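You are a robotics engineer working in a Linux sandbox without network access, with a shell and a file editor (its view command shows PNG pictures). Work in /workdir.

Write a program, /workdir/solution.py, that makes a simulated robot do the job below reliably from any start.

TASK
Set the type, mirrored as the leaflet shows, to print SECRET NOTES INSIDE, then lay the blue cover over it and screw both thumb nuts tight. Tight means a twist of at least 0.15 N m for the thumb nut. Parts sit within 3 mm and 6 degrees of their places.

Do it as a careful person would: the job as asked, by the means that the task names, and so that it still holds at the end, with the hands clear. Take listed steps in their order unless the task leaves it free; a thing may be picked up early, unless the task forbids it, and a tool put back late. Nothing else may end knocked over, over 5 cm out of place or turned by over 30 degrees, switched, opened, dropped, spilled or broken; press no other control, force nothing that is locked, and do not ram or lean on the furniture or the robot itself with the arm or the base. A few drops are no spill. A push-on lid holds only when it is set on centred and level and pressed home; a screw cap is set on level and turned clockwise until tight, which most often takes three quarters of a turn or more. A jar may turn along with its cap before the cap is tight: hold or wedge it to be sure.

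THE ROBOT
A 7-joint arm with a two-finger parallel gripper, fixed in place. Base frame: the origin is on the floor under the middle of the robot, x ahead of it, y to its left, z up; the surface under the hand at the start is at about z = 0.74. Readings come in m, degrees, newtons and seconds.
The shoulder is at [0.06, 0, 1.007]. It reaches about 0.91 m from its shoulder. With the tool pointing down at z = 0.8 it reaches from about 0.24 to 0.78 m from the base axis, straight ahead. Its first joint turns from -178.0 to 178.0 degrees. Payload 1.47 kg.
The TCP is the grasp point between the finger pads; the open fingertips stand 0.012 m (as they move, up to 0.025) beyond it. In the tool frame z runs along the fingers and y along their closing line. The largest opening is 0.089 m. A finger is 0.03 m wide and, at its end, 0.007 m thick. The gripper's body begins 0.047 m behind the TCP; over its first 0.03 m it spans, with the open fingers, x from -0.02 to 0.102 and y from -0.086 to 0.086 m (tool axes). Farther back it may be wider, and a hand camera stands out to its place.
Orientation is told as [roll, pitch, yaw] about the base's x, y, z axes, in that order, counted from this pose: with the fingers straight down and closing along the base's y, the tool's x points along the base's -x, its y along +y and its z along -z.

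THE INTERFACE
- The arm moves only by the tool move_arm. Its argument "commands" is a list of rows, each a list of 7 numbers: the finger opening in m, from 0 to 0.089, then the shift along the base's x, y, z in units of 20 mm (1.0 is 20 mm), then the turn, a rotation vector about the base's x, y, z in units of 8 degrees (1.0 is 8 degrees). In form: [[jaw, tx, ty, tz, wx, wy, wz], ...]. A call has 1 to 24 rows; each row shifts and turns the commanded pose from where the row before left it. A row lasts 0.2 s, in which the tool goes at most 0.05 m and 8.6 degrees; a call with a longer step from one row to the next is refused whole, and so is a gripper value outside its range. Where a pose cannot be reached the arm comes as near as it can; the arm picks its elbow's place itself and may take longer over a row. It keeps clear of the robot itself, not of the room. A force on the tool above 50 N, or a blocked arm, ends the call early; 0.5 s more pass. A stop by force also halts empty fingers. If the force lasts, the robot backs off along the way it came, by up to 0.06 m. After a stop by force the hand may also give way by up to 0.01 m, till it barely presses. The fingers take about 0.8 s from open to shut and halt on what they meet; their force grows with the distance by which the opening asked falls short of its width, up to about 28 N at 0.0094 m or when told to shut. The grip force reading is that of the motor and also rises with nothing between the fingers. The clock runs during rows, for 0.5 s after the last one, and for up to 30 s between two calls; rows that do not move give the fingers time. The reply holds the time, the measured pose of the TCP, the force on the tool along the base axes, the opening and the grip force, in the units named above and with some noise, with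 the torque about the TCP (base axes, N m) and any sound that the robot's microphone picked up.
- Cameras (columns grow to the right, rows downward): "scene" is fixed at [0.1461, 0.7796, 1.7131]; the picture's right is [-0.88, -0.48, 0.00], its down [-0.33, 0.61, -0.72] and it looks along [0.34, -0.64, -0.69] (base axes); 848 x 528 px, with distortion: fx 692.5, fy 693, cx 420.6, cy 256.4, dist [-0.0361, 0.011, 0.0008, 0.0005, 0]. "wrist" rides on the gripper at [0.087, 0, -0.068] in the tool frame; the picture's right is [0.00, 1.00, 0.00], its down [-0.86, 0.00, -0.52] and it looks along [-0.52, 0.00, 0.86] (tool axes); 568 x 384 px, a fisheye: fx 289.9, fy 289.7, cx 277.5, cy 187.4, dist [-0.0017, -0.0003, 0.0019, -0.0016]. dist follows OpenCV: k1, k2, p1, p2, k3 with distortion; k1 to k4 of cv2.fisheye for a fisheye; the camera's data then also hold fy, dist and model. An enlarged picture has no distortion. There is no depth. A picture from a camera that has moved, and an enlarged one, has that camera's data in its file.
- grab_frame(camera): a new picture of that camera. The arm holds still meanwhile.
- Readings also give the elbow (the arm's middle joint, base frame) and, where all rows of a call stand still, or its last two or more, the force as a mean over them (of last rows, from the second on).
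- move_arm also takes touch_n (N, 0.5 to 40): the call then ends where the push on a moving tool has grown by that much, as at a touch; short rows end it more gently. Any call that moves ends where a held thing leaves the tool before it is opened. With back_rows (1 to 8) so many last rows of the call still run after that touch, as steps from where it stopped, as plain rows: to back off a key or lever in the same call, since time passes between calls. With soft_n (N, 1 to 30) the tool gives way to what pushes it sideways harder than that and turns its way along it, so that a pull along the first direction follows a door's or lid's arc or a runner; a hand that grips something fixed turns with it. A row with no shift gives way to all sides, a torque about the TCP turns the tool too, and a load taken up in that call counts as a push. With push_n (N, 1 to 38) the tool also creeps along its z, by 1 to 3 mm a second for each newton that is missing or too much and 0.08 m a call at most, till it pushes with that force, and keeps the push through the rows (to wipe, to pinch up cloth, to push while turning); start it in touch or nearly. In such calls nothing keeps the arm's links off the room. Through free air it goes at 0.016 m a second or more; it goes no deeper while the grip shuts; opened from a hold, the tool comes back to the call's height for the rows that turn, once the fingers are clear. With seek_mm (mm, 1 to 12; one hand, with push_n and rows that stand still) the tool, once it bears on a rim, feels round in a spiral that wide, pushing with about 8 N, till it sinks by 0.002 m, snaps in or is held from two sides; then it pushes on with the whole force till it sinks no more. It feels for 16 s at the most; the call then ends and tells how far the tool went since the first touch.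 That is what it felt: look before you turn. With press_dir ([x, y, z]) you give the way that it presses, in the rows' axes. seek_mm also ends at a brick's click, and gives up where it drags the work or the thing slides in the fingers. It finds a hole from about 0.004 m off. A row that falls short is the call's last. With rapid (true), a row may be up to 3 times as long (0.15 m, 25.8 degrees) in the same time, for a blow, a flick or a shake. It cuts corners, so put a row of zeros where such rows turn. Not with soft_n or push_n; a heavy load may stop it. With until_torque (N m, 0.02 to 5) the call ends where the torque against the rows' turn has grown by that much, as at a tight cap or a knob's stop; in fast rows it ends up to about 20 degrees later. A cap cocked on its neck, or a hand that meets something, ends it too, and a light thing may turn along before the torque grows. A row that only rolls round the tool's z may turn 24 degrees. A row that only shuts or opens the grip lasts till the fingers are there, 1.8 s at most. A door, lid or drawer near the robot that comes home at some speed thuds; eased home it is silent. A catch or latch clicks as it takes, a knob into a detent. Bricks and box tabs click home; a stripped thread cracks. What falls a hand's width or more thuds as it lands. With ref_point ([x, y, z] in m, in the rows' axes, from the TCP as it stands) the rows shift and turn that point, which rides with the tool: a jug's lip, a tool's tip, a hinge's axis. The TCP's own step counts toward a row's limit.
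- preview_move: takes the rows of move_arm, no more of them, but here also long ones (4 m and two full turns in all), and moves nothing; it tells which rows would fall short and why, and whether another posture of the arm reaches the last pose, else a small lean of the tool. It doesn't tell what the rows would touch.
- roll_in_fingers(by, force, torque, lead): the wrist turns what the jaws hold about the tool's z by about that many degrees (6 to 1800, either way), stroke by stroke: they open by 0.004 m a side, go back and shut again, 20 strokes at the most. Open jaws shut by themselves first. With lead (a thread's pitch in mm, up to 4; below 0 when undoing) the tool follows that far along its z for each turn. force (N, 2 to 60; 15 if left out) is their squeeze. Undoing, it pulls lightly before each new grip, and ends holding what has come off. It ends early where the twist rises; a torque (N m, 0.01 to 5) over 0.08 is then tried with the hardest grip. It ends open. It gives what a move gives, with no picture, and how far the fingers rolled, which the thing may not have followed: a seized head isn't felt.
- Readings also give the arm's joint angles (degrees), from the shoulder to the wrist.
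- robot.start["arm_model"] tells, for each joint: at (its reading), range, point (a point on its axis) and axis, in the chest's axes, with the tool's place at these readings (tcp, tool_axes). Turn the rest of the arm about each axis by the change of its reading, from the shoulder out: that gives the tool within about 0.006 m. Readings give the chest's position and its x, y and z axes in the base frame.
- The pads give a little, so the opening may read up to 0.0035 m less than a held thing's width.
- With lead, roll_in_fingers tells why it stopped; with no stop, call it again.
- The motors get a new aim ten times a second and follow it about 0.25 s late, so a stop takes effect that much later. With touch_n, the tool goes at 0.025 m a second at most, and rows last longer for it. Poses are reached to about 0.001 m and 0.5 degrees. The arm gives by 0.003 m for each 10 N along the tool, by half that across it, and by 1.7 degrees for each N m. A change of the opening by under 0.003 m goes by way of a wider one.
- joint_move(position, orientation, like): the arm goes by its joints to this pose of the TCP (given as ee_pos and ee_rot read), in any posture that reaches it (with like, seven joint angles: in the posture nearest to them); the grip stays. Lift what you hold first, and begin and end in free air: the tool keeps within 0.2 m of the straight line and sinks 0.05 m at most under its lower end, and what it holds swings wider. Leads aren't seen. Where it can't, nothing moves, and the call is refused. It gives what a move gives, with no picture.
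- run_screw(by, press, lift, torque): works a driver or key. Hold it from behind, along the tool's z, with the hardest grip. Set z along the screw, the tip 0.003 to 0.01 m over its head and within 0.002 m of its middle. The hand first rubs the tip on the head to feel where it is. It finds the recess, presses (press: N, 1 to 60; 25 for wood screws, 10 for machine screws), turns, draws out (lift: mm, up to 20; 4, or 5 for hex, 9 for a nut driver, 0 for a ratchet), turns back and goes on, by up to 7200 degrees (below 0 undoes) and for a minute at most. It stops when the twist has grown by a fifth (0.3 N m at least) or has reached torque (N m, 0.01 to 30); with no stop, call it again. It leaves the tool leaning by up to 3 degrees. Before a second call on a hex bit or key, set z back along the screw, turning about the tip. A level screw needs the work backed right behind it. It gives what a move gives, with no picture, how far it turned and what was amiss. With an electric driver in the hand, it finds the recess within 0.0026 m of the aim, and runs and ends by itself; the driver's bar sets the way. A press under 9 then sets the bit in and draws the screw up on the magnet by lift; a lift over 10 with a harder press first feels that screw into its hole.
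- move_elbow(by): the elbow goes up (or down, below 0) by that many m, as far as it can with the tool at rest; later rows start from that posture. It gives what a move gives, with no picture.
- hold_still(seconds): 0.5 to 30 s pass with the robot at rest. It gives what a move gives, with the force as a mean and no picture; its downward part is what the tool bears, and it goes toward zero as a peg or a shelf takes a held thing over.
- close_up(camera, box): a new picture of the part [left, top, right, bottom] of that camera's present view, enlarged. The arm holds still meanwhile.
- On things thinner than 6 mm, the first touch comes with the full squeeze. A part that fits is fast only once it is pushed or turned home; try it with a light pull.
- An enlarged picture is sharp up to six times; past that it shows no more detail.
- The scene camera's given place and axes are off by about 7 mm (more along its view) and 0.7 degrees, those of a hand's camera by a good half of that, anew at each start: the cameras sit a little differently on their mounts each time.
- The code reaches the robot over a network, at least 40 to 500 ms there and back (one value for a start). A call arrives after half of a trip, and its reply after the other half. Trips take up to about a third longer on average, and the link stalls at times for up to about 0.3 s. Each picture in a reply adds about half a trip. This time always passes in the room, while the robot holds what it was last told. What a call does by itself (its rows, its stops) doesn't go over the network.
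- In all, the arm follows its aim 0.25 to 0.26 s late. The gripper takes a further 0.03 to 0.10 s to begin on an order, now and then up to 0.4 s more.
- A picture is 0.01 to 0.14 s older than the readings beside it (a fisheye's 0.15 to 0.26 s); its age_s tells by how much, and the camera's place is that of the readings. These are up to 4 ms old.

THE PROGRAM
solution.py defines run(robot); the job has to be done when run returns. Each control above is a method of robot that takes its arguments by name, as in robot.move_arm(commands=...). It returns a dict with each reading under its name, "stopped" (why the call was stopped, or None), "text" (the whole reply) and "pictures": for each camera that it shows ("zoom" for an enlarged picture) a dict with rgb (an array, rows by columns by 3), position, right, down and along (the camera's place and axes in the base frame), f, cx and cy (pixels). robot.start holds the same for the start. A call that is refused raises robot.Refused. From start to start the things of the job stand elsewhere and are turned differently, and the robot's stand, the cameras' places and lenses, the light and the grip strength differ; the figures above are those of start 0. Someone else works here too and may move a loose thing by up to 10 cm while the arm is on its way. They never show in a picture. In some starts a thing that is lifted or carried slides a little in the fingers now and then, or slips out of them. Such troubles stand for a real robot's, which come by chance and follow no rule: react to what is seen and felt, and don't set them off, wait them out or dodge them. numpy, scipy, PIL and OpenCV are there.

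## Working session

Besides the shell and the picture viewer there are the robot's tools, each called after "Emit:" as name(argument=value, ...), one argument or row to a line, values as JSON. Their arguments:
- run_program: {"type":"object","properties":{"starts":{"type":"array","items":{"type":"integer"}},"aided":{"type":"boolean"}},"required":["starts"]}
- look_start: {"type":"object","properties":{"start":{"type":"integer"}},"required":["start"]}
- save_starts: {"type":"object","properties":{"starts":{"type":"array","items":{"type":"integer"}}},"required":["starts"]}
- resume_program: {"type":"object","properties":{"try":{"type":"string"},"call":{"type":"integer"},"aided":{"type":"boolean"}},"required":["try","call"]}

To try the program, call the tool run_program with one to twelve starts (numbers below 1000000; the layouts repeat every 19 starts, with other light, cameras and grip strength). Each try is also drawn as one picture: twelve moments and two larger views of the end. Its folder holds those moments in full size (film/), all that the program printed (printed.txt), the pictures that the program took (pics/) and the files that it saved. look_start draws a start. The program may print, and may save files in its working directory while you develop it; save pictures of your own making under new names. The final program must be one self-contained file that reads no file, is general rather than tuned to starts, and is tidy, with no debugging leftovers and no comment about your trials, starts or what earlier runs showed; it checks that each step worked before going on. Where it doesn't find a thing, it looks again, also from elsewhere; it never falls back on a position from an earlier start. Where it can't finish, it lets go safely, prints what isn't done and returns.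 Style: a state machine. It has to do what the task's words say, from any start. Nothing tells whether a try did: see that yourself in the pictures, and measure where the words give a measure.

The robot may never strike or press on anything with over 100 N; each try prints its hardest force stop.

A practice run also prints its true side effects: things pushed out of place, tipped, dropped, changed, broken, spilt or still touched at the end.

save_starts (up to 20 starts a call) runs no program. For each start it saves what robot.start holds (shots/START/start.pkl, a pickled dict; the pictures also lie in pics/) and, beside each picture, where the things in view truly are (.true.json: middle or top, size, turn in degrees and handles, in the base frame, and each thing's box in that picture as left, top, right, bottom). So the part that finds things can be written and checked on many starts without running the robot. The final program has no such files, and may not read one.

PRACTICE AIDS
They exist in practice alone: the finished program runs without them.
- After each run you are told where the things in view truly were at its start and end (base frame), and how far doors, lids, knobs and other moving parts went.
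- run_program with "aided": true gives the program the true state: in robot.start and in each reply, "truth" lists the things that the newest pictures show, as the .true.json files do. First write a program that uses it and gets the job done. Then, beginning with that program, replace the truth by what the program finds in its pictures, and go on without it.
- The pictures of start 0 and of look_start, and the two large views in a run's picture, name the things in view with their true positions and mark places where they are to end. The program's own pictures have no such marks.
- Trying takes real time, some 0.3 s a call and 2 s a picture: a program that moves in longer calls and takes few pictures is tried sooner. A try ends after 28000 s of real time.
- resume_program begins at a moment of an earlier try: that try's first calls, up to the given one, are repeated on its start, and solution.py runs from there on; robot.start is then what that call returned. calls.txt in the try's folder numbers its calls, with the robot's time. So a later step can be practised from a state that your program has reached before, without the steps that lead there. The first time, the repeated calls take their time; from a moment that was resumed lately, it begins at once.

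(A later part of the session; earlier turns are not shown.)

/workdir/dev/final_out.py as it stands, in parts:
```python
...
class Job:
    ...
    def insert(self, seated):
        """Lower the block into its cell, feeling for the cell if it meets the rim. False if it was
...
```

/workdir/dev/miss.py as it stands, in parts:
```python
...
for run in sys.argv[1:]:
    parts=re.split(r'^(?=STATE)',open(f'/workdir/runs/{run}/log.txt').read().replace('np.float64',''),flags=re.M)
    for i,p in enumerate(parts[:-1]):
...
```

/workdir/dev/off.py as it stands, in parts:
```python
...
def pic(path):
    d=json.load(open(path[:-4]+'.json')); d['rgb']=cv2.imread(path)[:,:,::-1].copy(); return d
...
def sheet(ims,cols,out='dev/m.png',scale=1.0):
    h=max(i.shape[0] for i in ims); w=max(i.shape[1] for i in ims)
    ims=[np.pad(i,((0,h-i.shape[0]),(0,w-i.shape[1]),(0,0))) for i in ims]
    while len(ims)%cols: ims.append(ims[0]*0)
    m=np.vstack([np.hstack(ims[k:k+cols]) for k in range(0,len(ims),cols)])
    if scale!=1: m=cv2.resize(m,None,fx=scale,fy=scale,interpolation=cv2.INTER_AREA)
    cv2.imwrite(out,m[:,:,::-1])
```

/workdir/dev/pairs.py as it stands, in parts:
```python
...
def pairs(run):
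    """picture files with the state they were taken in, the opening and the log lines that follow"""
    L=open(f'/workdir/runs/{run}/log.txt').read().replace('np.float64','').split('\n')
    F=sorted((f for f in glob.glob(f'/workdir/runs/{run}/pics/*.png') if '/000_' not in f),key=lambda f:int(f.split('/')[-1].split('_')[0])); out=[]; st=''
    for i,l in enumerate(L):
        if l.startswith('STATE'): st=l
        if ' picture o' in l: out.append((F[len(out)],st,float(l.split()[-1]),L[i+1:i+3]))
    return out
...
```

View /workdir/dev/m.png

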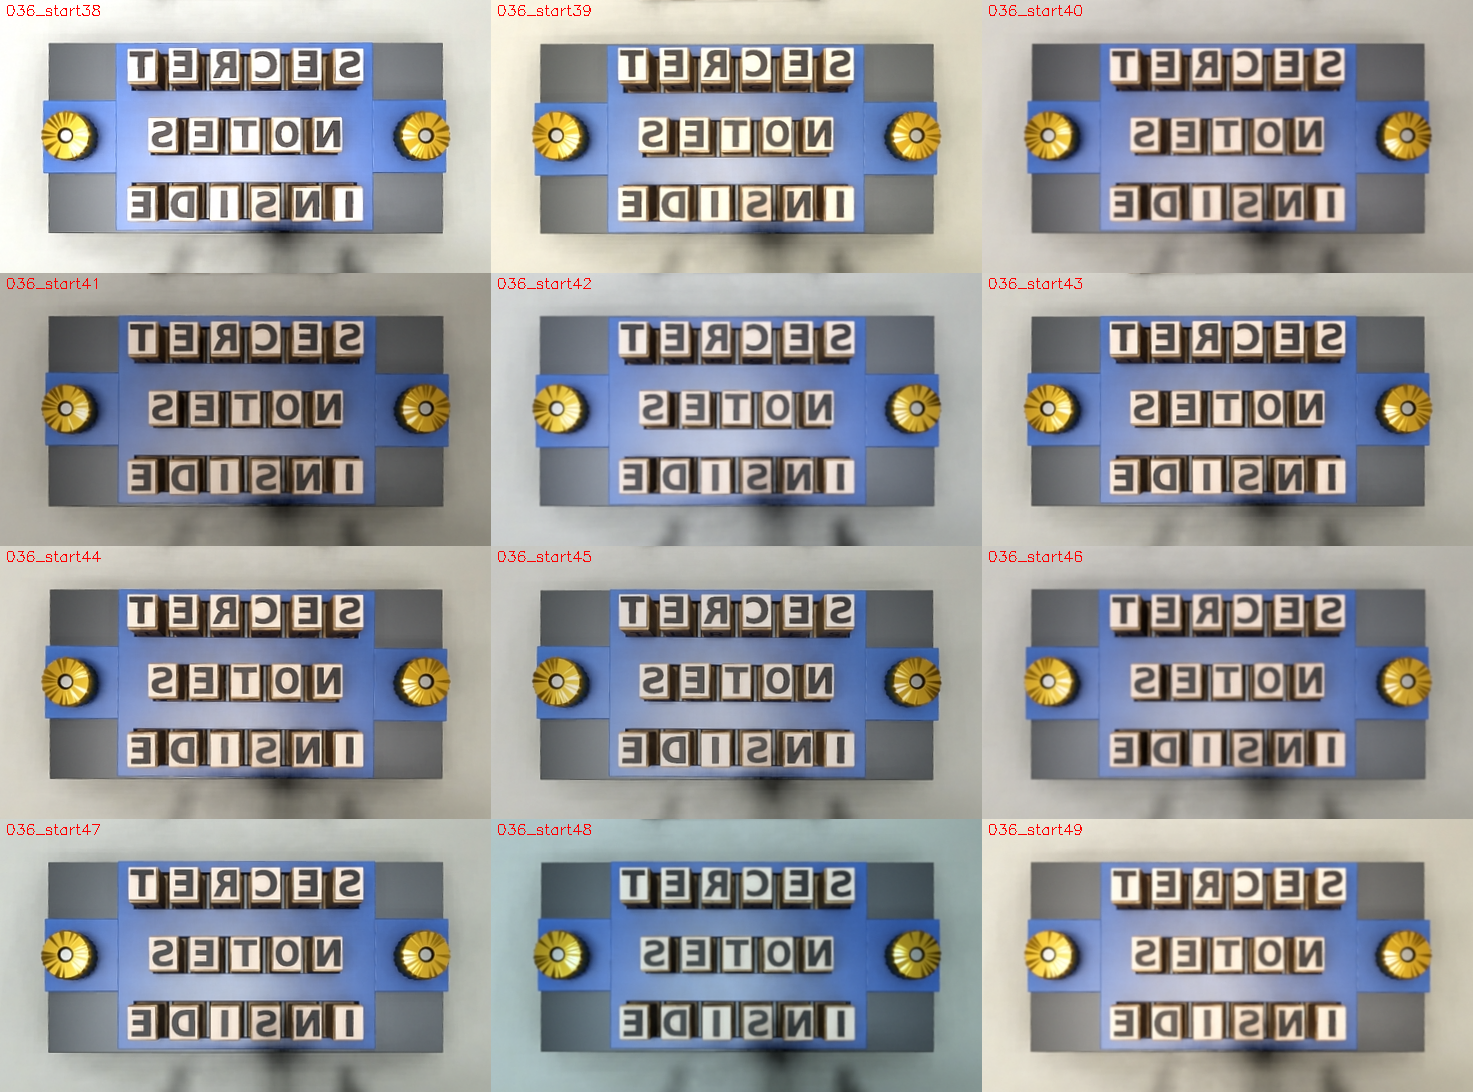

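```bash
cd /workdir && grep -vE '^(in cell|type |plate)' runs/036_start45/log.txt | sed 's/np.float64//g' | awk '/^missing/{f=1} f' | grep -vE '^   #.* picture' | sed -E 's/ e \[[^]]*\]//; s/ q \[[^]]*\]//; s/ Tz \S+//' | awk '/STATE take/{t=1} /STATE look_around/{t=0} !/^   #/ || t' | head -42 | cut -c1-190
cat > dev/t82.py <<'EOF'
import sys; sys.path.insert(0,'dev')
from off import *; from pairs import *
run='036_start45'
P=[p for p in pairs(run) if 'examine' in p[1]]
sheet([cv2.resize(pic(p[0])['rgb'],(250,250)) for p in P[:12]],6)
EOF
python3 dev/t82.py
```

```text
missing {'nut': 1}
blobs [[0.3783, 0.1854, 0.7555], [0.5839, 0.6429, 0.7555]]
STATE choose 320 None
STATE examine 320 None
seen [('nut', 0.3614, 0.1839, (-0.0), 0.806)]
seen [('nut', 0.3624, 0.1842, (-0.0), 0.694)]
seen [('nut', 0.3629, 0.1817, (-0.0), 0.819)]
STATE choose 338 None
STATE examine 338 None
seen []
seen []
seen []
stray fits [('b', 0.994, 100), ('b', 0.994, 93), ('b', 0.993, 82), ('b', 0.993, 135), ('b', 0.995, 83), ('b', 0.993, 49), ('b', 0.992, 94), ('b', 0.994, 77), ('n', 0.994, 122), ('n', 0.994, 
stray stray block [0.59, 0.6457, 0.7474] [-0.32, 0.94, 0.11] [-0.01, -0.13, 0.99] 0.9946
STATE choose 361 None
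STATE fetch 362 ('stray block', [0.59, 0.6457, 0.7474], -71)
STATE take 370 ('stray block', [0.59, 0.6457, 0.7474], -71)
grasp [0.5741, 0.6562, 0.7723] -160.9817 55.0 False 55 0.0323 0.0483
   #93 t 170.8 [0.384, 0.454, 0.8623] [-0.5, 25.5, 179.7] F [-0.1, 0.4, -0.1] w 0.0489 out of reach, approached as far as the arm can: row 2 (row 2: joint 1 at its end (1 is at the shoulder)
   #94 t 171.6 [0.384, 0.4539, 0.8623] [-0.5, 25.5, 179.7] F [-0.6, 0.6, 0.6] w 0.0489
   #95 t 172.7 [0.3851, 0.4523, 0.8626] [-0.4, 25.5, 179.8] F [0.1, 0.4, 0.0] w 0.0489
STATE look_around 373 ('stray block', [0.59, 0.6457, 0.7474], -71)
seen [('T', 0.6278, 0.3165, (-161.8), 0.905), ('T', 0.6304, 0.3895, (-13.4), 0.944), ('I', 0.5231, 0.4739, (157.3), 0.982), ('I', 0.5769, 0.4753, (58.5), 0.973)]
seen [('S', 0.7365, -0.2033, (-78.5), 0.91), ('N', 0.5025, -0.1631, (174.4), 0.95), ('O', 0.7858, -0.1595, (22.3), 0.956), ('E', 0.7544, -0.1003, (-14.7), 0.93), ('E', 0.4064, 0.03, (25.7), 
blobs [[0.6619, 0.5864, 0.7555], [0.5799, 0.6604, 0.7555]]
STATE choose 394 ('stray block', [0.59, 0.6457, 0.7474], -71)
STATE examine 394 ('stray block', [0.59, 0.6457, 0.7474], -71)
seen []
seen []
seen []
stray fits [('b', 0.248, 24), ('b', 0.215, 24), ('b', 0.246, 24), ('b', 0.237, 20), ('b', 0.252, 25), ('b', 0.215, 24), ('b', 0.218, 21), ('b', 0.217, 25), ('n', 0.259, 107), ('n', 0.206, 96
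STATE choose 423 ('stray block', [0.59, 0.6457, 0.7474], -71)
STATE examine 423 ('stray block', [0.59, 0.6457, 0.7474], -71)
seen []
seen []
seen []
stray fits [('b', 0.703, 98), ('b', 0.688, 132), ('b', 0.688, 135), ('b', 0.701, 99), ('b', 0.71, 105), ('b', 0.702, 97), ('b', 0.709, 135), ('b', 0.689, 137), ('n', 0.631, 171), ('n', 0.632
STATE choose 448 ('stray block', [0.59, 0.6457, 0.7474], -71)
STATE fetch 448 ('S', [0.4502, 0.0844, 0.7405], -20)
seen [('S', 0.4499, 0.0836, (-19.0), 0.981)]
STATE take 458 ('S', [0.4499, 0.0836, 0.7405], -19)
grasp [0.4486, 0.0798, 0.7785] 70.9939 -0.0 False None 0.0156 0.0296
```

View /workdir/dev/m.png

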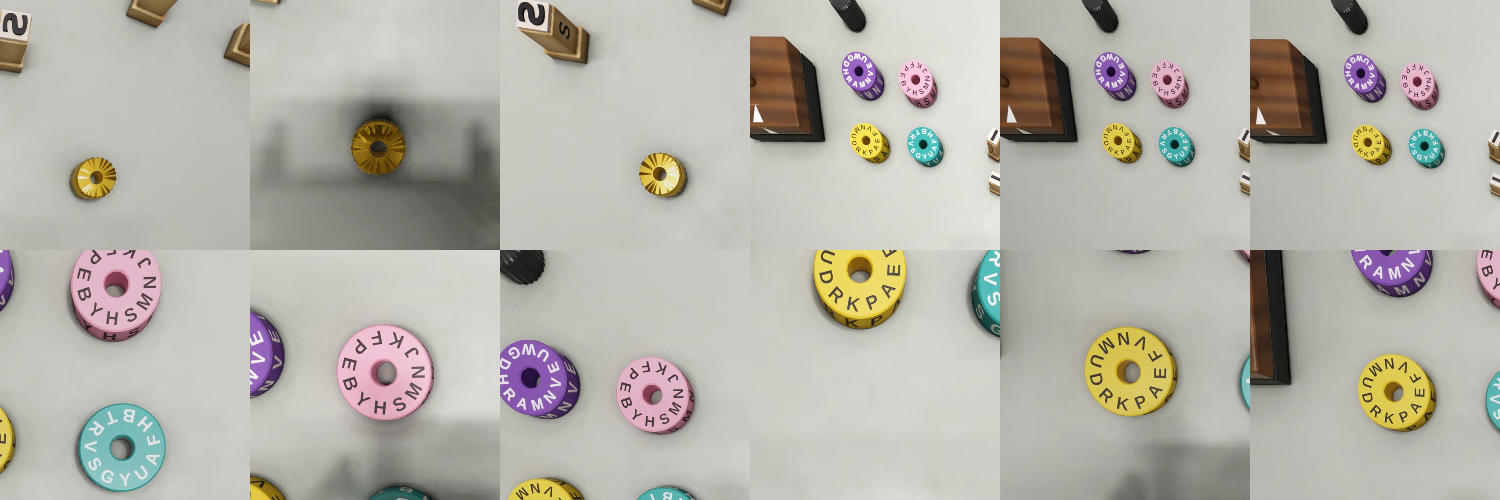

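```bash
cd /workdir && wc -l src/*.py && cat src/c_arm.py
```

```text
   226 src/a_base.py
   630 src/b_vision.py
   151 src/c_arm.py
   309 src/d_world.py
   571 src/e_job.py
   258 src/f_rest.py
  2145 total
# ---------------------------------------------------------------- the arm

def upward(by):
    """A row that goes straight up, or down below 0."""
    return by * UP, np.zeros(3)


class Arm:
    """Moves and pictures. It keeps the measured pose, and the aim from which rows count."""

    def __init__(self, robot):
        self.robot = robot
        self.lens = robot.start["pictures"]["wrist"]
        self.mount = np.zeros(6)
        self.white = np.ones(3, np.float32)
        self.bias = np.zeros(3)
        self.jaw = OPEN
        self.calls = 0  #DBG
        self.note(robot.start)

    def note(self, reply, aim=None):
        """Take in a reply; False if the call was stopped or fell short."""
        self.reply = reply
        roll, pitch, yaw = reply["ee_rot"]
        self.pose = frame(reply["ee_pos"] + self.bias, yaw, pitch, roll)
        self.width = reply["width"]
        done = not reply["stopped"] and "out of reach" not in reply["text"]
        self.aim = aim if done and aim is not None else self.pose
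        extra = [l[:150] for l in reply['text'].split('\n') if not l.startswith(('time', 'ee_', 'contact_f', 'ft_t', 'width', 'finger_f', 'joint', 'elbow', 'chest', 'mean force'))]  #DBG
        log('   #%d' % self.calls, 't', reply['time'], place_of(self.pose), reply['ee_rot'], 'e', ((place_of(self.pose) - place_of(self.aim)) * 1000).round(1), 'F', reply['contact_force'], 'Tz', reply['ft_torque'][2], 'w', reply['width'], 'q', [round(q) for q in reply['joint angles']], *extra); self.calls += 1  #DBG
        return done

    def send(self, rows, **options):
        """Run rows of (shift, turn); False if they were stopped or fell short."""
        for first in range(0, len(rows), 24):
            aim, commands = self.aim.copy(), []
            for shift, turn in rows[first:first + 24]:
                aim[:3, 3] += shift
                aim[:3, :3] = Rotation.from_rotvec(turn, degrees=True).as_matrix() @ aim[:3, :3]
                commands.append([float(x) for x in (self.jaw, *shift / 0.02, *turn / 8)])
            reply = self.robot.move_arm(commands=commands, **options)
            if not self.note(reply, None if "push_n" in options else aim):
                return False
        return True

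    def follow(self, poses, rest=0, **options):
        rows = []
        for shift, turn in map(step_from, [self.aim] + poses, poses):
            count = int(max(np.linalg.norm(shift) / 0.049, np.linalg.norm(turn) / 8.5)) + 1
            rows += [(shift / count, turn / count)] * count
        done = self.send(rows + [STILL] * rest, **options)
        if done and rest:
            self.aim = shifted(self.aim, 0.2 * (place_of(self.pose) - place_of(self.aim)))
        return done

    def go(self, goal, rest=0, **options):
        return self.follow(between(self.aim, goal), rest, **options)

    def feel(self, goal, force=5.0, stride=0.005, rest=0):
        """Go slowly and stop at a touch; False if something was touched."""
        return self.follow(between(self.aim, goal, stride), rest, touch_n=force)

    def lower(self, by, force, stride=0.0025):
        """Go straight down and stop at a touch; False if something was touched."""
        count = int(by / stride) + 1
        return self.send([upward(-by / count)] * count, touch_n=force)

    def withdraw(self, by):
        """Ease off the push and go straight up; False if what is held sticks."""
        self.send([upward(GIVE * np.clip(self.reply["contact_force"][2], 0, 10)), STILL])
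        free = self.send([upward(by / 6)] * 6 + [STILL], touch_n=3.0)
        self.aim = self.pose
        return free

    def seek(self, width, force=8.0):
        """Bear down and feel round, that many mm wide; False if it felt to no end."""
        return not self.send([STILL] * 3, push_n=force, seek_mm=width, press_dir=[0.0, 0.0, -1.0])

    def roll(self, by, stride=24.0, **options):
        """Turn about the tool's own axis, below 0 clockwise; False if that was stopped."""
        count = int(abs(by) / (stride - 0.1)) + 1
        return self.send([(np.zeros(3), by / count * self.aim[:3, 2])] * count, **options)

    def twist(self, torque):
        """Turn what is between the fingers clockwise; False if it didn't take that torque."""
        reply = self.robot.roll_in_fingers(by=120, force=30, torque=torque, lead=1000 * THREAD)
        self.note(reply)
        self.jaw = self.width
        return "rose to the torque" in (reply["stopped"] or "")

    def settle(self, goal, tolerance=0.0003, tries=5, turn_tolerance=0.3):
        """Work off the little that the joints' friction leaves of a move."""
        for _ in range(tries):
            shift, turn = step_from(self.pose, goal)
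            there = np.hypot(*shift[:2]) < tolerance and abs(shift[2]) < 0.0008
            force = np.linalg.norm(self.reply["contact_force"])
            blocked = np.linalg.norm(shift) > 0.01 or force > 4
            if blocked or there and abs(turn).max() < turn_tolerance:
                break
            turn = np.clip(turn, -4, 4) * (abs(turn) > turn_tolerance / 2)
            self.send([(0.6 * shift, 0.8 * turn), STILL])

    def jump(self, goal):
        """Go by the joints, into the posture with the elbow up; False if there is no way."""
        like = [azimuth(place_of(goal)), 20, 0, 100, 0, 70, 180 - twist_of(goal)]
        try:
            reply = self.robot.joint_move(
                position=[float(x) for x in place_of(goal) - self.bias],
                orientation=[0.0, float(pitch_of(goal)), float(yaw_of(goal))],
                like=[float(x) for x in like])
        except self.robot.Refused:
            log("JUMP REFUSED", place_of(goal), yaw_of(goal), pitch_of(goal))  #DBG
            return False
        self.note(reply, goal)
        self.send([STILL])
        return True

    def mind_elbow(self, limit):
        """Bring the elbow back up if it has swung farther aside than that."""
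        wrist = apply(self.pose, WRIST_BACK * UP)
        aside = frame(yaw=azimuth(wrist))[:3, 1] @ (self.reply["elbow"] - SHOULDER)
        if abs(aside) > limit:
            self.note(self.robot.move_elbow(by=0.2))

    def is_tangled(self):
        """Whether the wrist has turned over or the first joints work against each other."""
        angles = self.reply["joint angles"]
        return angles[5] < 0 or abs(angles[4]) > 100 or abs(angles[2]) > 100

    def grip(self, jaw):
        self.jaw = jaw
        self.send([STILL])
        return self.width

    def look(self, point=None, half=142):
        """A whole wrist picture, or an enlarged one of half that many pixels around a point."""
        if point is None:
            picture = self.robot.grab_frame(camera="wrist")["pictures"]["wrist"]
        else:
            ray = CAMERA_AXES @ (apply(inverse(self.pose), point) - CAMERA_AT)
            size = np.array(self.lens["rgb"].shape[1::-1])
            middle = np.clip(pixels(self.lens, ray), half, size - half)
            box = [int(x) for x in (*(middle - half), *(middle + half))]
            picture = self.robot.close_up(camera="wrist", box=box)["pictures"]["zoom"]
        view = View(picture, self.width, self.mount, self.white)
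        off = place_of(view.hand) - place_of(self.pose)
        log('   #%d picture' % self.calls, 'off', (off * 1000).round(1), 'opening', self.width); self.calls += 1  #DBG
        self.bias = self.bias + 0.3 * np.clip(off, -0.001, 0.001)
        return view
```

```bash
cd /workdir && cat src/e_job.py
```

```text
# ---------------------------------------------------------------- the job

class Stuck(Exception):
    """The job cannot go on."""


class Job:
    """The state machine: each state is a method that returns the next one."""

    def __init__(self, robot):
        self.arm, self.world = Arm(robot), World()
        self.tries = Counter()
        self.far_view = self.target = self.grasp = self.hold = None
        self.width, self.misses, self.unsure = 0.0, 0, False

    def run(self):
        state = self.locate
        try:
            while state:
                log("STATE", state.__name__, round(time.time() - self.t0), self.target and (self.target.kind, place_of(self.target.pose).round(4).tolist(), round(yaw_of(self.target.pose))))  #DBG
                state = state()
        except (Stuck, self.arm.robot.Refused, ValueError, cv2.error) as reason:
            import traceback; log(traceback.format_exc())  #DBG
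            self.give_up(reason)
    t0 = time.time()  #DBG

    def attempt(self, what, limit):
        """Count a try at the present step; gives how many came before it."""
        key = (what, len(self.world.set_cells), self.world.covered, len(self.world.tight))
        self.tries[key] += 1
        if self.tries[key] > limit:
            raise Stuck(f"could not {what}")
        return self.tries[key] - 1

    # -- moving and looking

    def travel(self, goal, rest=1):
        """Go over the things to a pose; False if the hand didn't get there. High poses near the
        base are reached by the joints, since straight moves there turn the shoulder over."""
        arm, world = self.arm, self.world
        opening = max(arm.width, arm.jaw)
        x, y, z = np.transpose([place_of(arm.pose), place_of(goal)])
        gates = []
        if arm.is_tangled():
            gates = [(frame((out, 0, world.table + 0.29), 180),) * 2 for out in (0.54, 0.48, 0.6)]
        elif z.max() > world.table + GATE_HEIGHT and np.hypot(x, y).min() < GATE_REACH:
            gates = [(world.gate(arm.aim), world.gate(goal))]
        for leave, enter in gates:
            if np.linalg.norm(step_from(arm.aim, leave)[0]) > 0.002:
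                arm.follow(world.route(arm.aim, leave, opening))
            arm.mind_elbow(0.02 if arm.is_tangled() else 0.14)
            if arm.jump(enter):
                break
        arm.mind_elbow(0.14)
        return arm.follow(world.route(arm.aim, goal, opening), rest)

    def rise(self):
        pose = self.arm.aim
        height = max(pose[2, 3], self.world.table + CARRY)
        return self.arm.go(frame((*pose[:2, 3], height), yaw_of(pose), pitch_of(pose)), rest=1)

    def look_down(self, x, y, height=0.33, pitch=25, half=142, aside=(0.0, 0.0)):
        """A picture of the table around a place, from above it or as near as the arm gets."""
        world = self.world
        eye = [x + aside[0] + 0.004 * (20 - pitch), y + aside[1], world.table + height]
        pose = camera_over(eye, 180, pitch)
        outward = place_of(pose) * [1, 1, 0]
        pose = shifted(pose, max(0, 0.28 / np.linalg.norm(outward) - 1) * outward)
        while (np.hypot(*pose[:2, 3]) > 0.35
               and (not reachable(pose) or gap(pose, OPEN, world.leaflet) < 0.03)):
            pose = shifted(pose, -0.02 * outward)
        self.travel(pose, rest=2)
        return self.arm.look((x, y, world.table + 0.02), half)

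    def hide_type(self, view, above=PLATE_TOP):
        """Mark what the set type covers, as far as it stands above that height."""
        for index in self.world.set_cells:
            points = block_corners(np.eye(4))
            points[:, 2] = points[:, 2].clip(above - CELL_FLOOR)
            view.hide(apply(self.world.cell(index), points[0 if above == PLATE_TOP else 8:]))

    def track_plate(self, view):
        """Bring the plate's pose up to date; False if it isn't where it was."""
        world, view = self.world, view.copy()
        self.hide_type(view)
        covers = [cover.pose for cover in world.loose("cover")]
        covers += [raised(world.plate, COVER_SEAT)] * world.covered
        for cover, half in itertools.product(covers, (COVER_BODY, COVER_TAB)):
            view.hide(apply(cover, slab(np.add(half, 0.001), 0, COVER_THICK, 1)))
        pose, share = fit_plate(view, world.plate)
        log("plate", place_of(pose)[:2] * 1000, yaw_of(pose), "share", share)  #DBG
        if share > 0.45:
            world.plate = pose
        return share > 0.45

    def refind_plate(self):
        """Look for the plate from above, around where it was; gives the picture."""
        world = self.world
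        before = world.plate
        x, y, _ = place_of(before)
        for aside in ((0, 0), (-0.05, 0.12), (-0.05, -0.12)):
            view = self.look_down(x, y, pitch=40, half=190, aside=aside)
            view.hide(world.leaflet)
            match, _ = find_plate(view, world.table, (x, y), 0.28, yaw_of(before), 50)
            for pose in (before, match):
                world.plate = pose
                if self.track_plate(view):
                    return view
            world.plate = before
        raise Stuck("the plate is not to be seen")

    def standing(self, view):
        """The blocks and nuts that stand on the table in a picture."""
        world = self.world
        things = [thing for thing in find_blocks(view, world.table) + find_nuts(view, world.table)
                  if world.is_bare(thing.pose)]
        log("seen", [(t.kind, *place_of(t.pose)[:2].round(4).tolist(), round(yaw_of(t.pose), 1), round(float(t.score), 3)) for t in things])  #DBG
        return things

    def notice(self, view):
        things = self.standing(view)
        self.world.learn(things)
        return things

    def suspect(self, views, beyond=0.2):
        """Note the patches of wood or brass that nothing known explains, up to so far beyond the
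        work, the nearest first."""
        world = self.world
        for view in views:
            for blob in find_blobs(view, world.unexplained(view)[0], world.table + 0.015):
                new = all(np.linalg.norm(blob - old) > 0.025 for old in world.blobs + world.foreign)
                if new and world.within_work([blob], beyond)[0]:
                    world.blobs.append(blob)
        world.blobs.sort(key=lambda blob: apart(frame(blob), world.plate))
        log("blobs", np.array(world.blobs))  #DBG

    def spot_cover(self, view, middle, half, heights=(COVER_REST, 0.0, 0.025, 0.04)):
        """Find the cover in a picture: on its seat, or at about one of these heights."""
        world, view, fits = self.world, view.copy(), []
        self.hide_type(view, NUT_SEAT)
        guesses = [find_cover(view, world.table + height, middle, half)[0] for height in heights]
        for guess in guesses + [raised(world.plate, COVER_SEAT)] * bool(world.type):
            pose, share, found = fit_edges(view, view.blue, guess, cover_edges, FREE,
                                           (0.005, 0.003, 0.0015), 0.01)
            log("cover", place_of(pose), yaw_of(pose), lean_of(pose), share, found[3])  #DBG
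            if share > 0.5 and found[3] > 50:
                fits.append(Thing("cover", pose, share))
        cover = max(fits, key=lambda fit: fit.score, default=None)
        if cover:
            world.learn([cover])
            if world.rest is None:
                world.rest = find_rest(view, cover.pose, world.table)
                log("rest", place_of(world.rest))  #DBG
        return cover

    # -- states: getting to know the table

    def locate(self):
        """Find the leaflet, which is in the way, and the plate."""
        arm, world = self.arm, self.world
        side = (0.05, 0.25, -0.2, 0.05)[self.attempt("find the plate", 4)]
        if not arm.jump(camera_over([0.52, side, world.table + 0.44], 180, 55)):
            return self.locate
        picture = arm.look().picture
        rgb = np.float32(picture["rgb"][180:300, 120:450]).reshape(-1, 3) + 1
        arm.white = np.median(rgb / rgb.mean(1, keepdims=True), axis=0)
        self.far_view = View(picture, arm.width, arm.mount, arm.white)
        leaflet = find_leaflet(self.far_view, world.table)
        if leaflet is None:
            return self.locate
        world.leaflet = tent(leaflet)
        log("leaflet", place_of(leaflet), yaw_of(leaflet), arm.white)  #DBG
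        if not arm.jump(camera_over([0.50, side, world.table + 0.46], 180, 31)):
            return self.locate
        view = arm.look()
        view.hide(world.leaflet[:len(world.leaflet) // 2])
        world.plate, score = find_plate(view, world.table, (0.56, side), 0.48)
        log("plate found", place_of(world.plate), yaw_of(world.plate), score)  #DBG
        return self.calibrate if score > 0.4 else self.locate

    def calibrate(self):
        """Learn from the plate how the camera sits on the hand, then measure the leaflet anew."""
        arm, world = self.arm, self.world
        middle = apply(world.plate, (0, 0, PLATE_TOP))
        views = []
        for side, pitch in ((90, 0), (90, 48), (180, 15), (270, 48), (270, 0)):
            for yaw in np.linspace(side, 180, 10):
                sight = frame(yaw=yaw, pitch=pitch - 25)[:3, 2]
                far, near = (camera_over(middle + way * sight, yaw, pitch) for way in (0.25, 0.15))
                if reachable(far, -0.015) and arm.jump(far):
                    views.append(arm.look(middle, 160))
                    if not pitch:
                        arm.feel(near, rest=2)
                        views.append(arm.look(middle, 160))
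                        arm.go(far)
                    break
        if len(views) < 5:
            return self.locate
        mount, plate, share = calibrate(views, world.plate)
        if share < 0.4:
            return self.locate
        arm.mount, world.plate, world.table = mount, plate, plate[2, 3]
        self.far_view.set_mount(mount)
        leaflet = find_leaflet(self.far_view, world.table)
        if leaflet is not None:
            world.leaflet = tent(leaflet)
        return self.survey

    def missing(self):
        """What is still needed and not known to lie anywhere."""
        needed = Counter(letter for index, (letter, _, _) in enumerate(CELLS)
                         if index not in self.world.set_cells)
        needed.update(["nut"] * (2 - len(self.world.tight)) + ["cover"] * (not self.world.covered))
        return needed - Counter(thing.kind for thing in self.world.things)

    def survey(self):
        """Look the table over, tile by tile, until all that is needed has been seen."""
        world = self.world
        turn = self.attempt("find and reach all that is needed", 5)
        self.arm.jaw = OPEN
        world.things, world.foreign, views = [], [], []
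        x, y, _ = place_of(world.plate)
        if not world.covered:
            self.spot_cover(self.look_down(x + 0.08, y, 0.36, 31, 190), (x + 0.08, y), 0.35)
        if turn or world.set_cells:
            views.append(self.refind_plate())
        rows = (((0.76, 33), (0.57, 22), (0.38, 14)),
                ((0.82, 40), (0.66, 28), (0.48, 18), (0.32, 10)))[turn % 2]
        columns = y + 0.25 * (np.arange(len(rows) + 1) - len(rows) / 2)
        for number, (row, pitch) in enumerate(rows):
            for column in columns[::(-1) ** number]:
                if abs(column) < 0.66 and self.missing():
                    views.append(self.look_down(row, column, 0.33 - 0.015 * turn, pitch))
                    self.notice(views[-1])
        log("missing", dict(self.missing()))  #DBG
        if self.missing():
            self.suspect(views, 0.2 + 0.15 * turn)
        return self.choose

    def look_around(self):
        """Something is amiss: look at the plate, and around the place where the thing was last."""
        self.arm.jaw, self.hold, self.unsure = OPEN, None, False
        x, y, _ = place_of(self.target.pose)
        side = (-1) ** self.attempt("find the " + self.target.kind + " again", 24)
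        views = [self.look_down(x, y, half=175, aside=(0.0, 0.1 * side))]
        if self.target.kind == "cover":
            self.spot_cover(views[0], (x, y), 0.35)
        views.append(self.refind_plate())
        for view in views:
            self.notice(view)
        self.suspect(views)
        return self.choose

    def examine(self):
        """Look at an unexplained patch from three sides and find out what lies there, and how."""
        world = self.world
        self.attempt("tell what lies about", 40)
        self.arm.jaw = OPEN
        blob = world.blobs.pop(0)
        views = [self.look_down(*blob[:2], 0.22, 25, 80, aside)
                 for aside in ((-0.03, 0.09), (0.07, 0.0), (-0.03, -0.09))]
        world.things = [thing for thing in world.things
                        if thing.kind not in SMALL_KINDS or apart(thing.pose, frame(blob)) > 0.025]
        sightings = [thing for view in views for thing in self.standing(view)]
        world.learn([one for one, other in itertools.combinations(sightings, 2)
                     if one.kind == other.kind and apart(one.pose, other.pose) < 0.004])
        stray = fit_stray([(view, *world.unexplained(view)) for view in views], blob)
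        if stray is None or stray.score < (0.8 if world.within_work([blob], 0.03)[0] else 0.9):
            world.foreign += [blob] * (stray is not None)
            return self.choose
        log("stray", stray.kind, place_of(stray.pose), stray.pose[:3, 2].round(2), stray.pose[:3, 0].round(2), stray.score)  #DBG
        middle = frame(apply(stray.pose, solid_of(stray.kind)).mean(0))
        world.blobs = [other for other in world.blobs
                       if apart(frame(other), middle) > 0.03 and world.within_work([other], 0.2)[0]]
        if world.covered and apart(middle, self.next_stud()) < 0.008:
            self.target = Thing("nut", level(self.next_stud(), middle[2, 3] - NUT_HEIGHT / 2))
            return self.regain_nut
        if all(apart(middle, world.stud(side)) > 0.008 for side in world.tight):
            world.things.append(stray)
        return self.choose

    # -- states: taking things

    def next_cell(self):
        return min(set(range(len(CELLS))) - set(self.world.set_cells), default=None)

    def wanted(self):
        """The kind of thing that the job needs next."""
        if self.next_cell() is not None:
            return CELLS[self.next_cell()][0]
        return "nut" if self.world.covered else "cover"

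    def choose(self):
        """Pick the thing that comes next, and of several alike the one that is easiest to take.
        If there is no room to take it, a neighbour has to go first."""
        world, kind = self.world, self.wanted()
        if world.blobs:
            return self.examine
        if self.plan([thing for thing in world.things if thing.kind in STRAY_PARTS]):
            return self.fetch
        if self.next_cell() is None and len(world.type) < len(CELLS):
            return self.check_type
        if len(world.tight) == 2:
            return self.finish
        if self.plan(world.loose(kind)):
            return self.fetch
        if kind == "cover" or not world.loose(kind):
            return self.survey
        hemmed = world.loose(kind)[0]
        if self.plan([thing for thing in world.things
                      if thing.kind in SMALL_KINDS and apart(thing.pose, hemmed.pose) < 0.045]):
            return self.fetch
        hemmed.kind = "stray nut" if kind == "nut" else "stray block"
        return self.choose

    def plan(self, things):
        """Make one of these things the target; False if there is no way to take any."""
        for margin in (0.003, 0.0005):
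            options = [(thing, self.world.grasp_for(thing, margin, 2 * self.misses))
                       for thing in things]
            options = [(thing, grasp) for thing, grasp in options if grasp]
            if options:
                self.target, self.grasp = min(options, key=lambda option: (
                    not option[1].final, apart(option[0].pose, self.world.plate)))
                return True
        return False

    def fetch(self):
        """Go above the thing and look at it closely."""
        arm, world, kind = self.arm, self.world, self.target.kind
        looks = self.attempt("take the " + kind, 24)
        arm.jaw = self.grasp.opening
        above = raised(self.grasp.hand, APPROACH)
        self.travel(above, rest=2)
        if kind in STRAY_PARTS:
            return self.take
        world.forget(self.target)
        place = place_of(self.target.pose)
        if kind == "cover":
            view = arm.look(apply(above, (-0.06, 0, -0.085)), 170)
            seen = [self.spot_cover(view, place, 0.16, [place[2] - world.table])]
        else:
            view = arm.look(place + 0.015 * UP, 80)
            seen = self.notice(view)
        seen = [thing for thing in seen
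                if thing and thing.kind == kind and apart(thing.pose, self.target.pose) < 0.012]
        pose = self.stands(view, kind, self.target.pose) if kind in GLYPHS and not seen else None
        if pose is not None:
            seen = [Thing(kind, pose)]
            world.learn(seen)
        if not seen:
            world.blobs += [place + 0.015 * UP] * (kind != "cover")
            return self.look_around
        if not self.plan(seen):
            return self.choose
        shift, turn = step_from(above, raised(self.grasp.hand, APPROACH))
        if np.linalg.norm(shift) > 0.006 or np.linalg.norm(turn) > 6:
            if looks % 3 < 2:
                return self.fetch
            arm.jaw = self.grasp.opening
            self.travel(raised(self.grasp.hand, APPROACH))
        return self.take

    def take(self):
        """Go down to the thing and shut the fingers on it."""
        arm, kind, grasp = self.arm, self.target.kind, self.grasp
        log("grasp", place_of(grasp.hand), yaw_of(grasp.hand), pitch_of(grasp.hand), grasp.final, grasp.release, grasp.width, grasp.opening)  #DBG
        self.world.forget(self.target)
        self.width = 0.0
        if arm.feel(raised(grasp.hand, 0.002)):
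            arm.settle(grasp.hand, 0.0012 if kind in GLYPHS else 0.0005, 3)
            hold = inverse(arm.pose) @ self.target.pose
            self.width = arm.grip(0.0)
        exact = grasp.final and kind == self.wanted()
        least, most = (-0.004, 0.002) if exact else (-0.009, 0.009)
        if not least < self.width - grasp.width < most:
            self.misses += 1
            arm.grip(grasp.opening)
            self.rise()
            return self.look_around
        self.misses = 0
        self.hold = frame((hold[0, 3], 0, hold[2, 3]), pitch=-pitch_of(arm.pose))
        if exact:
            return {"cover": self.carry_cover, "nut": self.start_nut}.get(kind, self.set_block)
        if kind in STRAY_PARTS:
            self.hold = grasp.hold
        elif kind in GLYPHS:
            self.hold = self.hold @ frame(yaw=round(yaw_of(hold) / 90) * 90)
        return self.park

    def holding(self):
        return self.arm.width > 0.6 * self.width

    def dropped(self):
        """The thing has left the fingers: look for it below."""
        log("DROPPED", self.target.kind)  #DBG
        self.target = Thing(self.target.kind, self.arm.pose)
        self.hold = None
        self.rise()
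        return self.check_cover if self.target.kind == "cover" else self.look_around

    def put_back(self):
        """The held thing can't go to its place now: put it down, and then look at the work."""
        if self.holding():
            self.rise()
        if not self.holding():
            return self.dropped
        self.unsure = True
        return self.return_cover if self.target.kind == "cover" else self.park

    def set_down(self, hand):
        """Carry the held thing there and lower it until it bears; False if it stopped too high."""
        arm = self.arm
        there = self.travel(raised(hand, APPROACH), rest=0)
        if there and self.holding() and arm.feel(raised(hand, 0.004), 3.0) and self.holding():
            arm.lower(0.012, 3.0, 0.0015)
        down = arm.pose[2, 3] < hand[2, 3] + 0.015 and apart(arm.pose, hand) < 0.01
        return down and self.holding()

    def park(self):
        """Put the held thing down where it can be taken the right way."""
        arm, world, kind = self.arm, self.world, self.target.kind
        self.attempt("put down the " + kind, 12)
        pitch = pitch_of(arm.aim) if self.grasp.release is None else self.grasp.release
        near = 0.3 * place_of(world.plate) + 0.7 * place_of(arm.pose)
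        hand = world.parking(kind, self.hold, pitch, self.width + 0.014, near)
        if hand is None:
            raise Stuck("there is no free place on the table")
        log("parking", place_of(hand), twist_of(hand), pitch_of(hand), lean_of(hand @ self.hold))  #DBG
        self.target = Thing(kind, hand @ self.hold)
        if not self.set_down(hand):
            world.things.append(Thing("something", self.target.pose))
            return self.put_back
        arm.grip(self.width + 0.014)
        self.hold = None
        self.rise()
        if kind in STRAY_PARTS:
            self.unsure |= not self.notice(self.look_down(*self.target.pose[:2, 3], 0.22, 25, 45))
        else:
            world.learn([Thing(kind, level(self.target.pose, world.table))])
        return self.look_around if self.unsure else self.choose

    # -- states: the type

    def bring(self, hand):
        """Carry the held thing to a pose just above the plate; False if it didn't get there."""
        arm = self.arm
        if arm.pose[2, 3] > hand[2, 3] + 0.015 or apart(arm.pose, hand) > 0.015:
            if not self.travel(raised(hand, 0.03), rest=0):
                return False
        return (self.holding() and arm.feel(hand, 4.0, rest=2) and self.holding()
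                and np.linalg.norm(step_from(arm.pose, hand)[1]) < 3)

    def set_block(self):
        """Stand the held block in its cell."""
        arm, world, index = self.arm, self.world, self.next_cell()
        if self.attempt("set the " + self.target.kind, 16) % 4 == 3:
            return self.put_back
        if not self.bring(world.cell(index) @ frame((-0.005, 0, 0.019)) @ inverse(self.hold)):
            return self.put_back
        view = arm.look(apply(arm.pose @ self.hold, (-0.03, 0, 0)), 135)
        hold = fit_held_block(view, self.target.kind, self.hold)
        if hold is None or abs(pitch_of(hold)) > 20:
            return self.put_back
        self.hold = hold
        view.hide(block_corners(view.hand @ hold))
        if not self.track_plate(view):
            return self.put_back
        if not self.insert(world.cell(index) @ inverse(hold)):
            return self.set_block if self.holding() else self.dropped
        self.target = Thing(self.target.kind, level(arm.pose @ hold, world.table + CELL_FLOOR))
        arm.grip(self.grasp.width + 0.0036)
        self.hold = None
        arm.send([upward(0.003)] * 4)
        self.rise()
        return self.check_block

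    def insert(self, seated):
        """Lower the block into its cell, feeling for the cell if it meets the rim. False if it was
        lifted off again; one that sticks stays, since pulling it would lift the plate."""
        arm, depth = self.arm, PLATE_TOP - CELL_FLOOR

        def proud():
            return arm.pose[2, 3] - seated[2, 3]

        ready = raised(seated, depth + 0.002)
        if arm.feel(ready, 4.0):
            arm.settle(ready)
            log("aim error", (place_of(arm.pose) - place_of(ready)) * 1000)  #DBG
            arm.lower(depth + 0.007, 5.0)
        log("insert", (place_of(arm.pose) - place_of(seated)) * 1000)  #DBG
        rim, calm = proud(), True
        if self.holding() and 0.0025 < rim < depth + 0.002:
            arm.lower(0.008, 9.0, 0.001)
            log("press", (place_of(arm.pose) - place_of(seated)) * 1000)  #DBG
        if self.holding() and max(0.0025, rim - 0.004) < proud() < depth + 0.002:
            calm = arm.seek(2.5)
            log("seek", (place_of(arm.pose) - place_of(seated)) * 1000)  #DBG
        if self.holding() and calm and proud() < max(0.0025, rim - 0.005):
            return True
        if rim > 0.0025:
            self.hold = raised(self.hold, np.clip(depth + 0.0003 - rim, -0.008, 0.002))
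        return not arm.withdraw(0.012) and self.holding()

    def stands(self, view, letter, near):
        """The pose of the block that stands there, or None."""
        pose, likeness = fit_letter(view, letter, near)
        log("in cell", letter, apply(inverse(near), place_of(pose))[:2] * 1000, wrap(yaw_of(pose) - yaw_of(near)), likeness)  #DBG
        in_place = apart(pose, near) < 0.0025 and abs(wrap(yaw_of(pose) - yaw_of(near))) < 6
        return pose if in_place and likeness > 0.85 else None

    def check_block(self):
        """See that the block stands where it was left, and how far the plate has given way."""
        world, index = self.world, self.next_cell()
        view = self.arm.look(apply(world.cell(index), (-0.02, 0, 0.01)), 110)
        pose = self.stands(view, self.target.kind, self.target.pose)
        if pose is None:
            return self.look_around
        world.set_cells.append(index)
        if apart(pose, world.cell(index)) > 0.002:
            world.plate = shifted(world.plate, place_of(pose) - place_of(world.cell(index)))
        self.track_plate(view)
        return self.choose

    def read_type(self, view):
        """Note how the blocks that show their right letter stand on the plate."""
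        world = self.world
        for index, (letter, _, _) in enumerate(CELLS):
            pose = self.stands(view, letter, world.cell(index))
            if pose is not None:
                world.type[index] = inverse(world.plate) @ pose

    def check_type(self):
        """Read the whole type before it is covered. A block that stays wrong has to come out
        again, and so have those after it in its line, which leave the fingers no room."""
        world = self.world
        self.arm.jaw = OPEN
        turn = self.attempt("read the type", 16) % 4
        x, y, _ = place_of(world.plate)
        aside = ((0, 0), (-0.03, 0.04), (0.02, -0.04), (0, 0))[turn]
        view = self.look_down(x, y, 0.24, 25, 165, aside)
        if not self.track_plate(view):
            self.refind_plate()
            return self.check_type
        self.read_type(view)
        wrong = [index for index in world.set_cells if index not in world.type]
        if not wrong or turn == 0:
            return self.choose
        if turn < 3:
            return self.square_up
        after = [index for index in world.type
                 if any(other < index and CELLS[other][2] == CELLS[index][2] for other in wrong)]
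        world.things += [Thing("stray block", world.cell(index)) for index in after]
        world.set_cells, world.type = list(set(world.type) - set(after)), {}
        self.target = Thing("stray block", world.cell(wrong[0]))
        return self.look_around

    def square_up(self):
        """Nudge the blocks that lean in their cells upright, between the tips of the fingers."""
        arm, world = self.arm, self.world
        for index in set(world.set_cells) - set(world.type):
            hand = raised(world.cell(index), LETTER_HEIGHT + 0.0007 - RIB + fingertip(0.02))
            arm.jaw = 0.035
            if self.travel(raised(hand, 0.03)) and arm.feel(hand, 2.5):
                arm.settle(hand, 0.0005, 3)
                arm.grip(2 * STEM[1][1] + 0.0015)
                arm.grip(0.028)
            self.rise()
        world.type = {}
        return self.check_type
```

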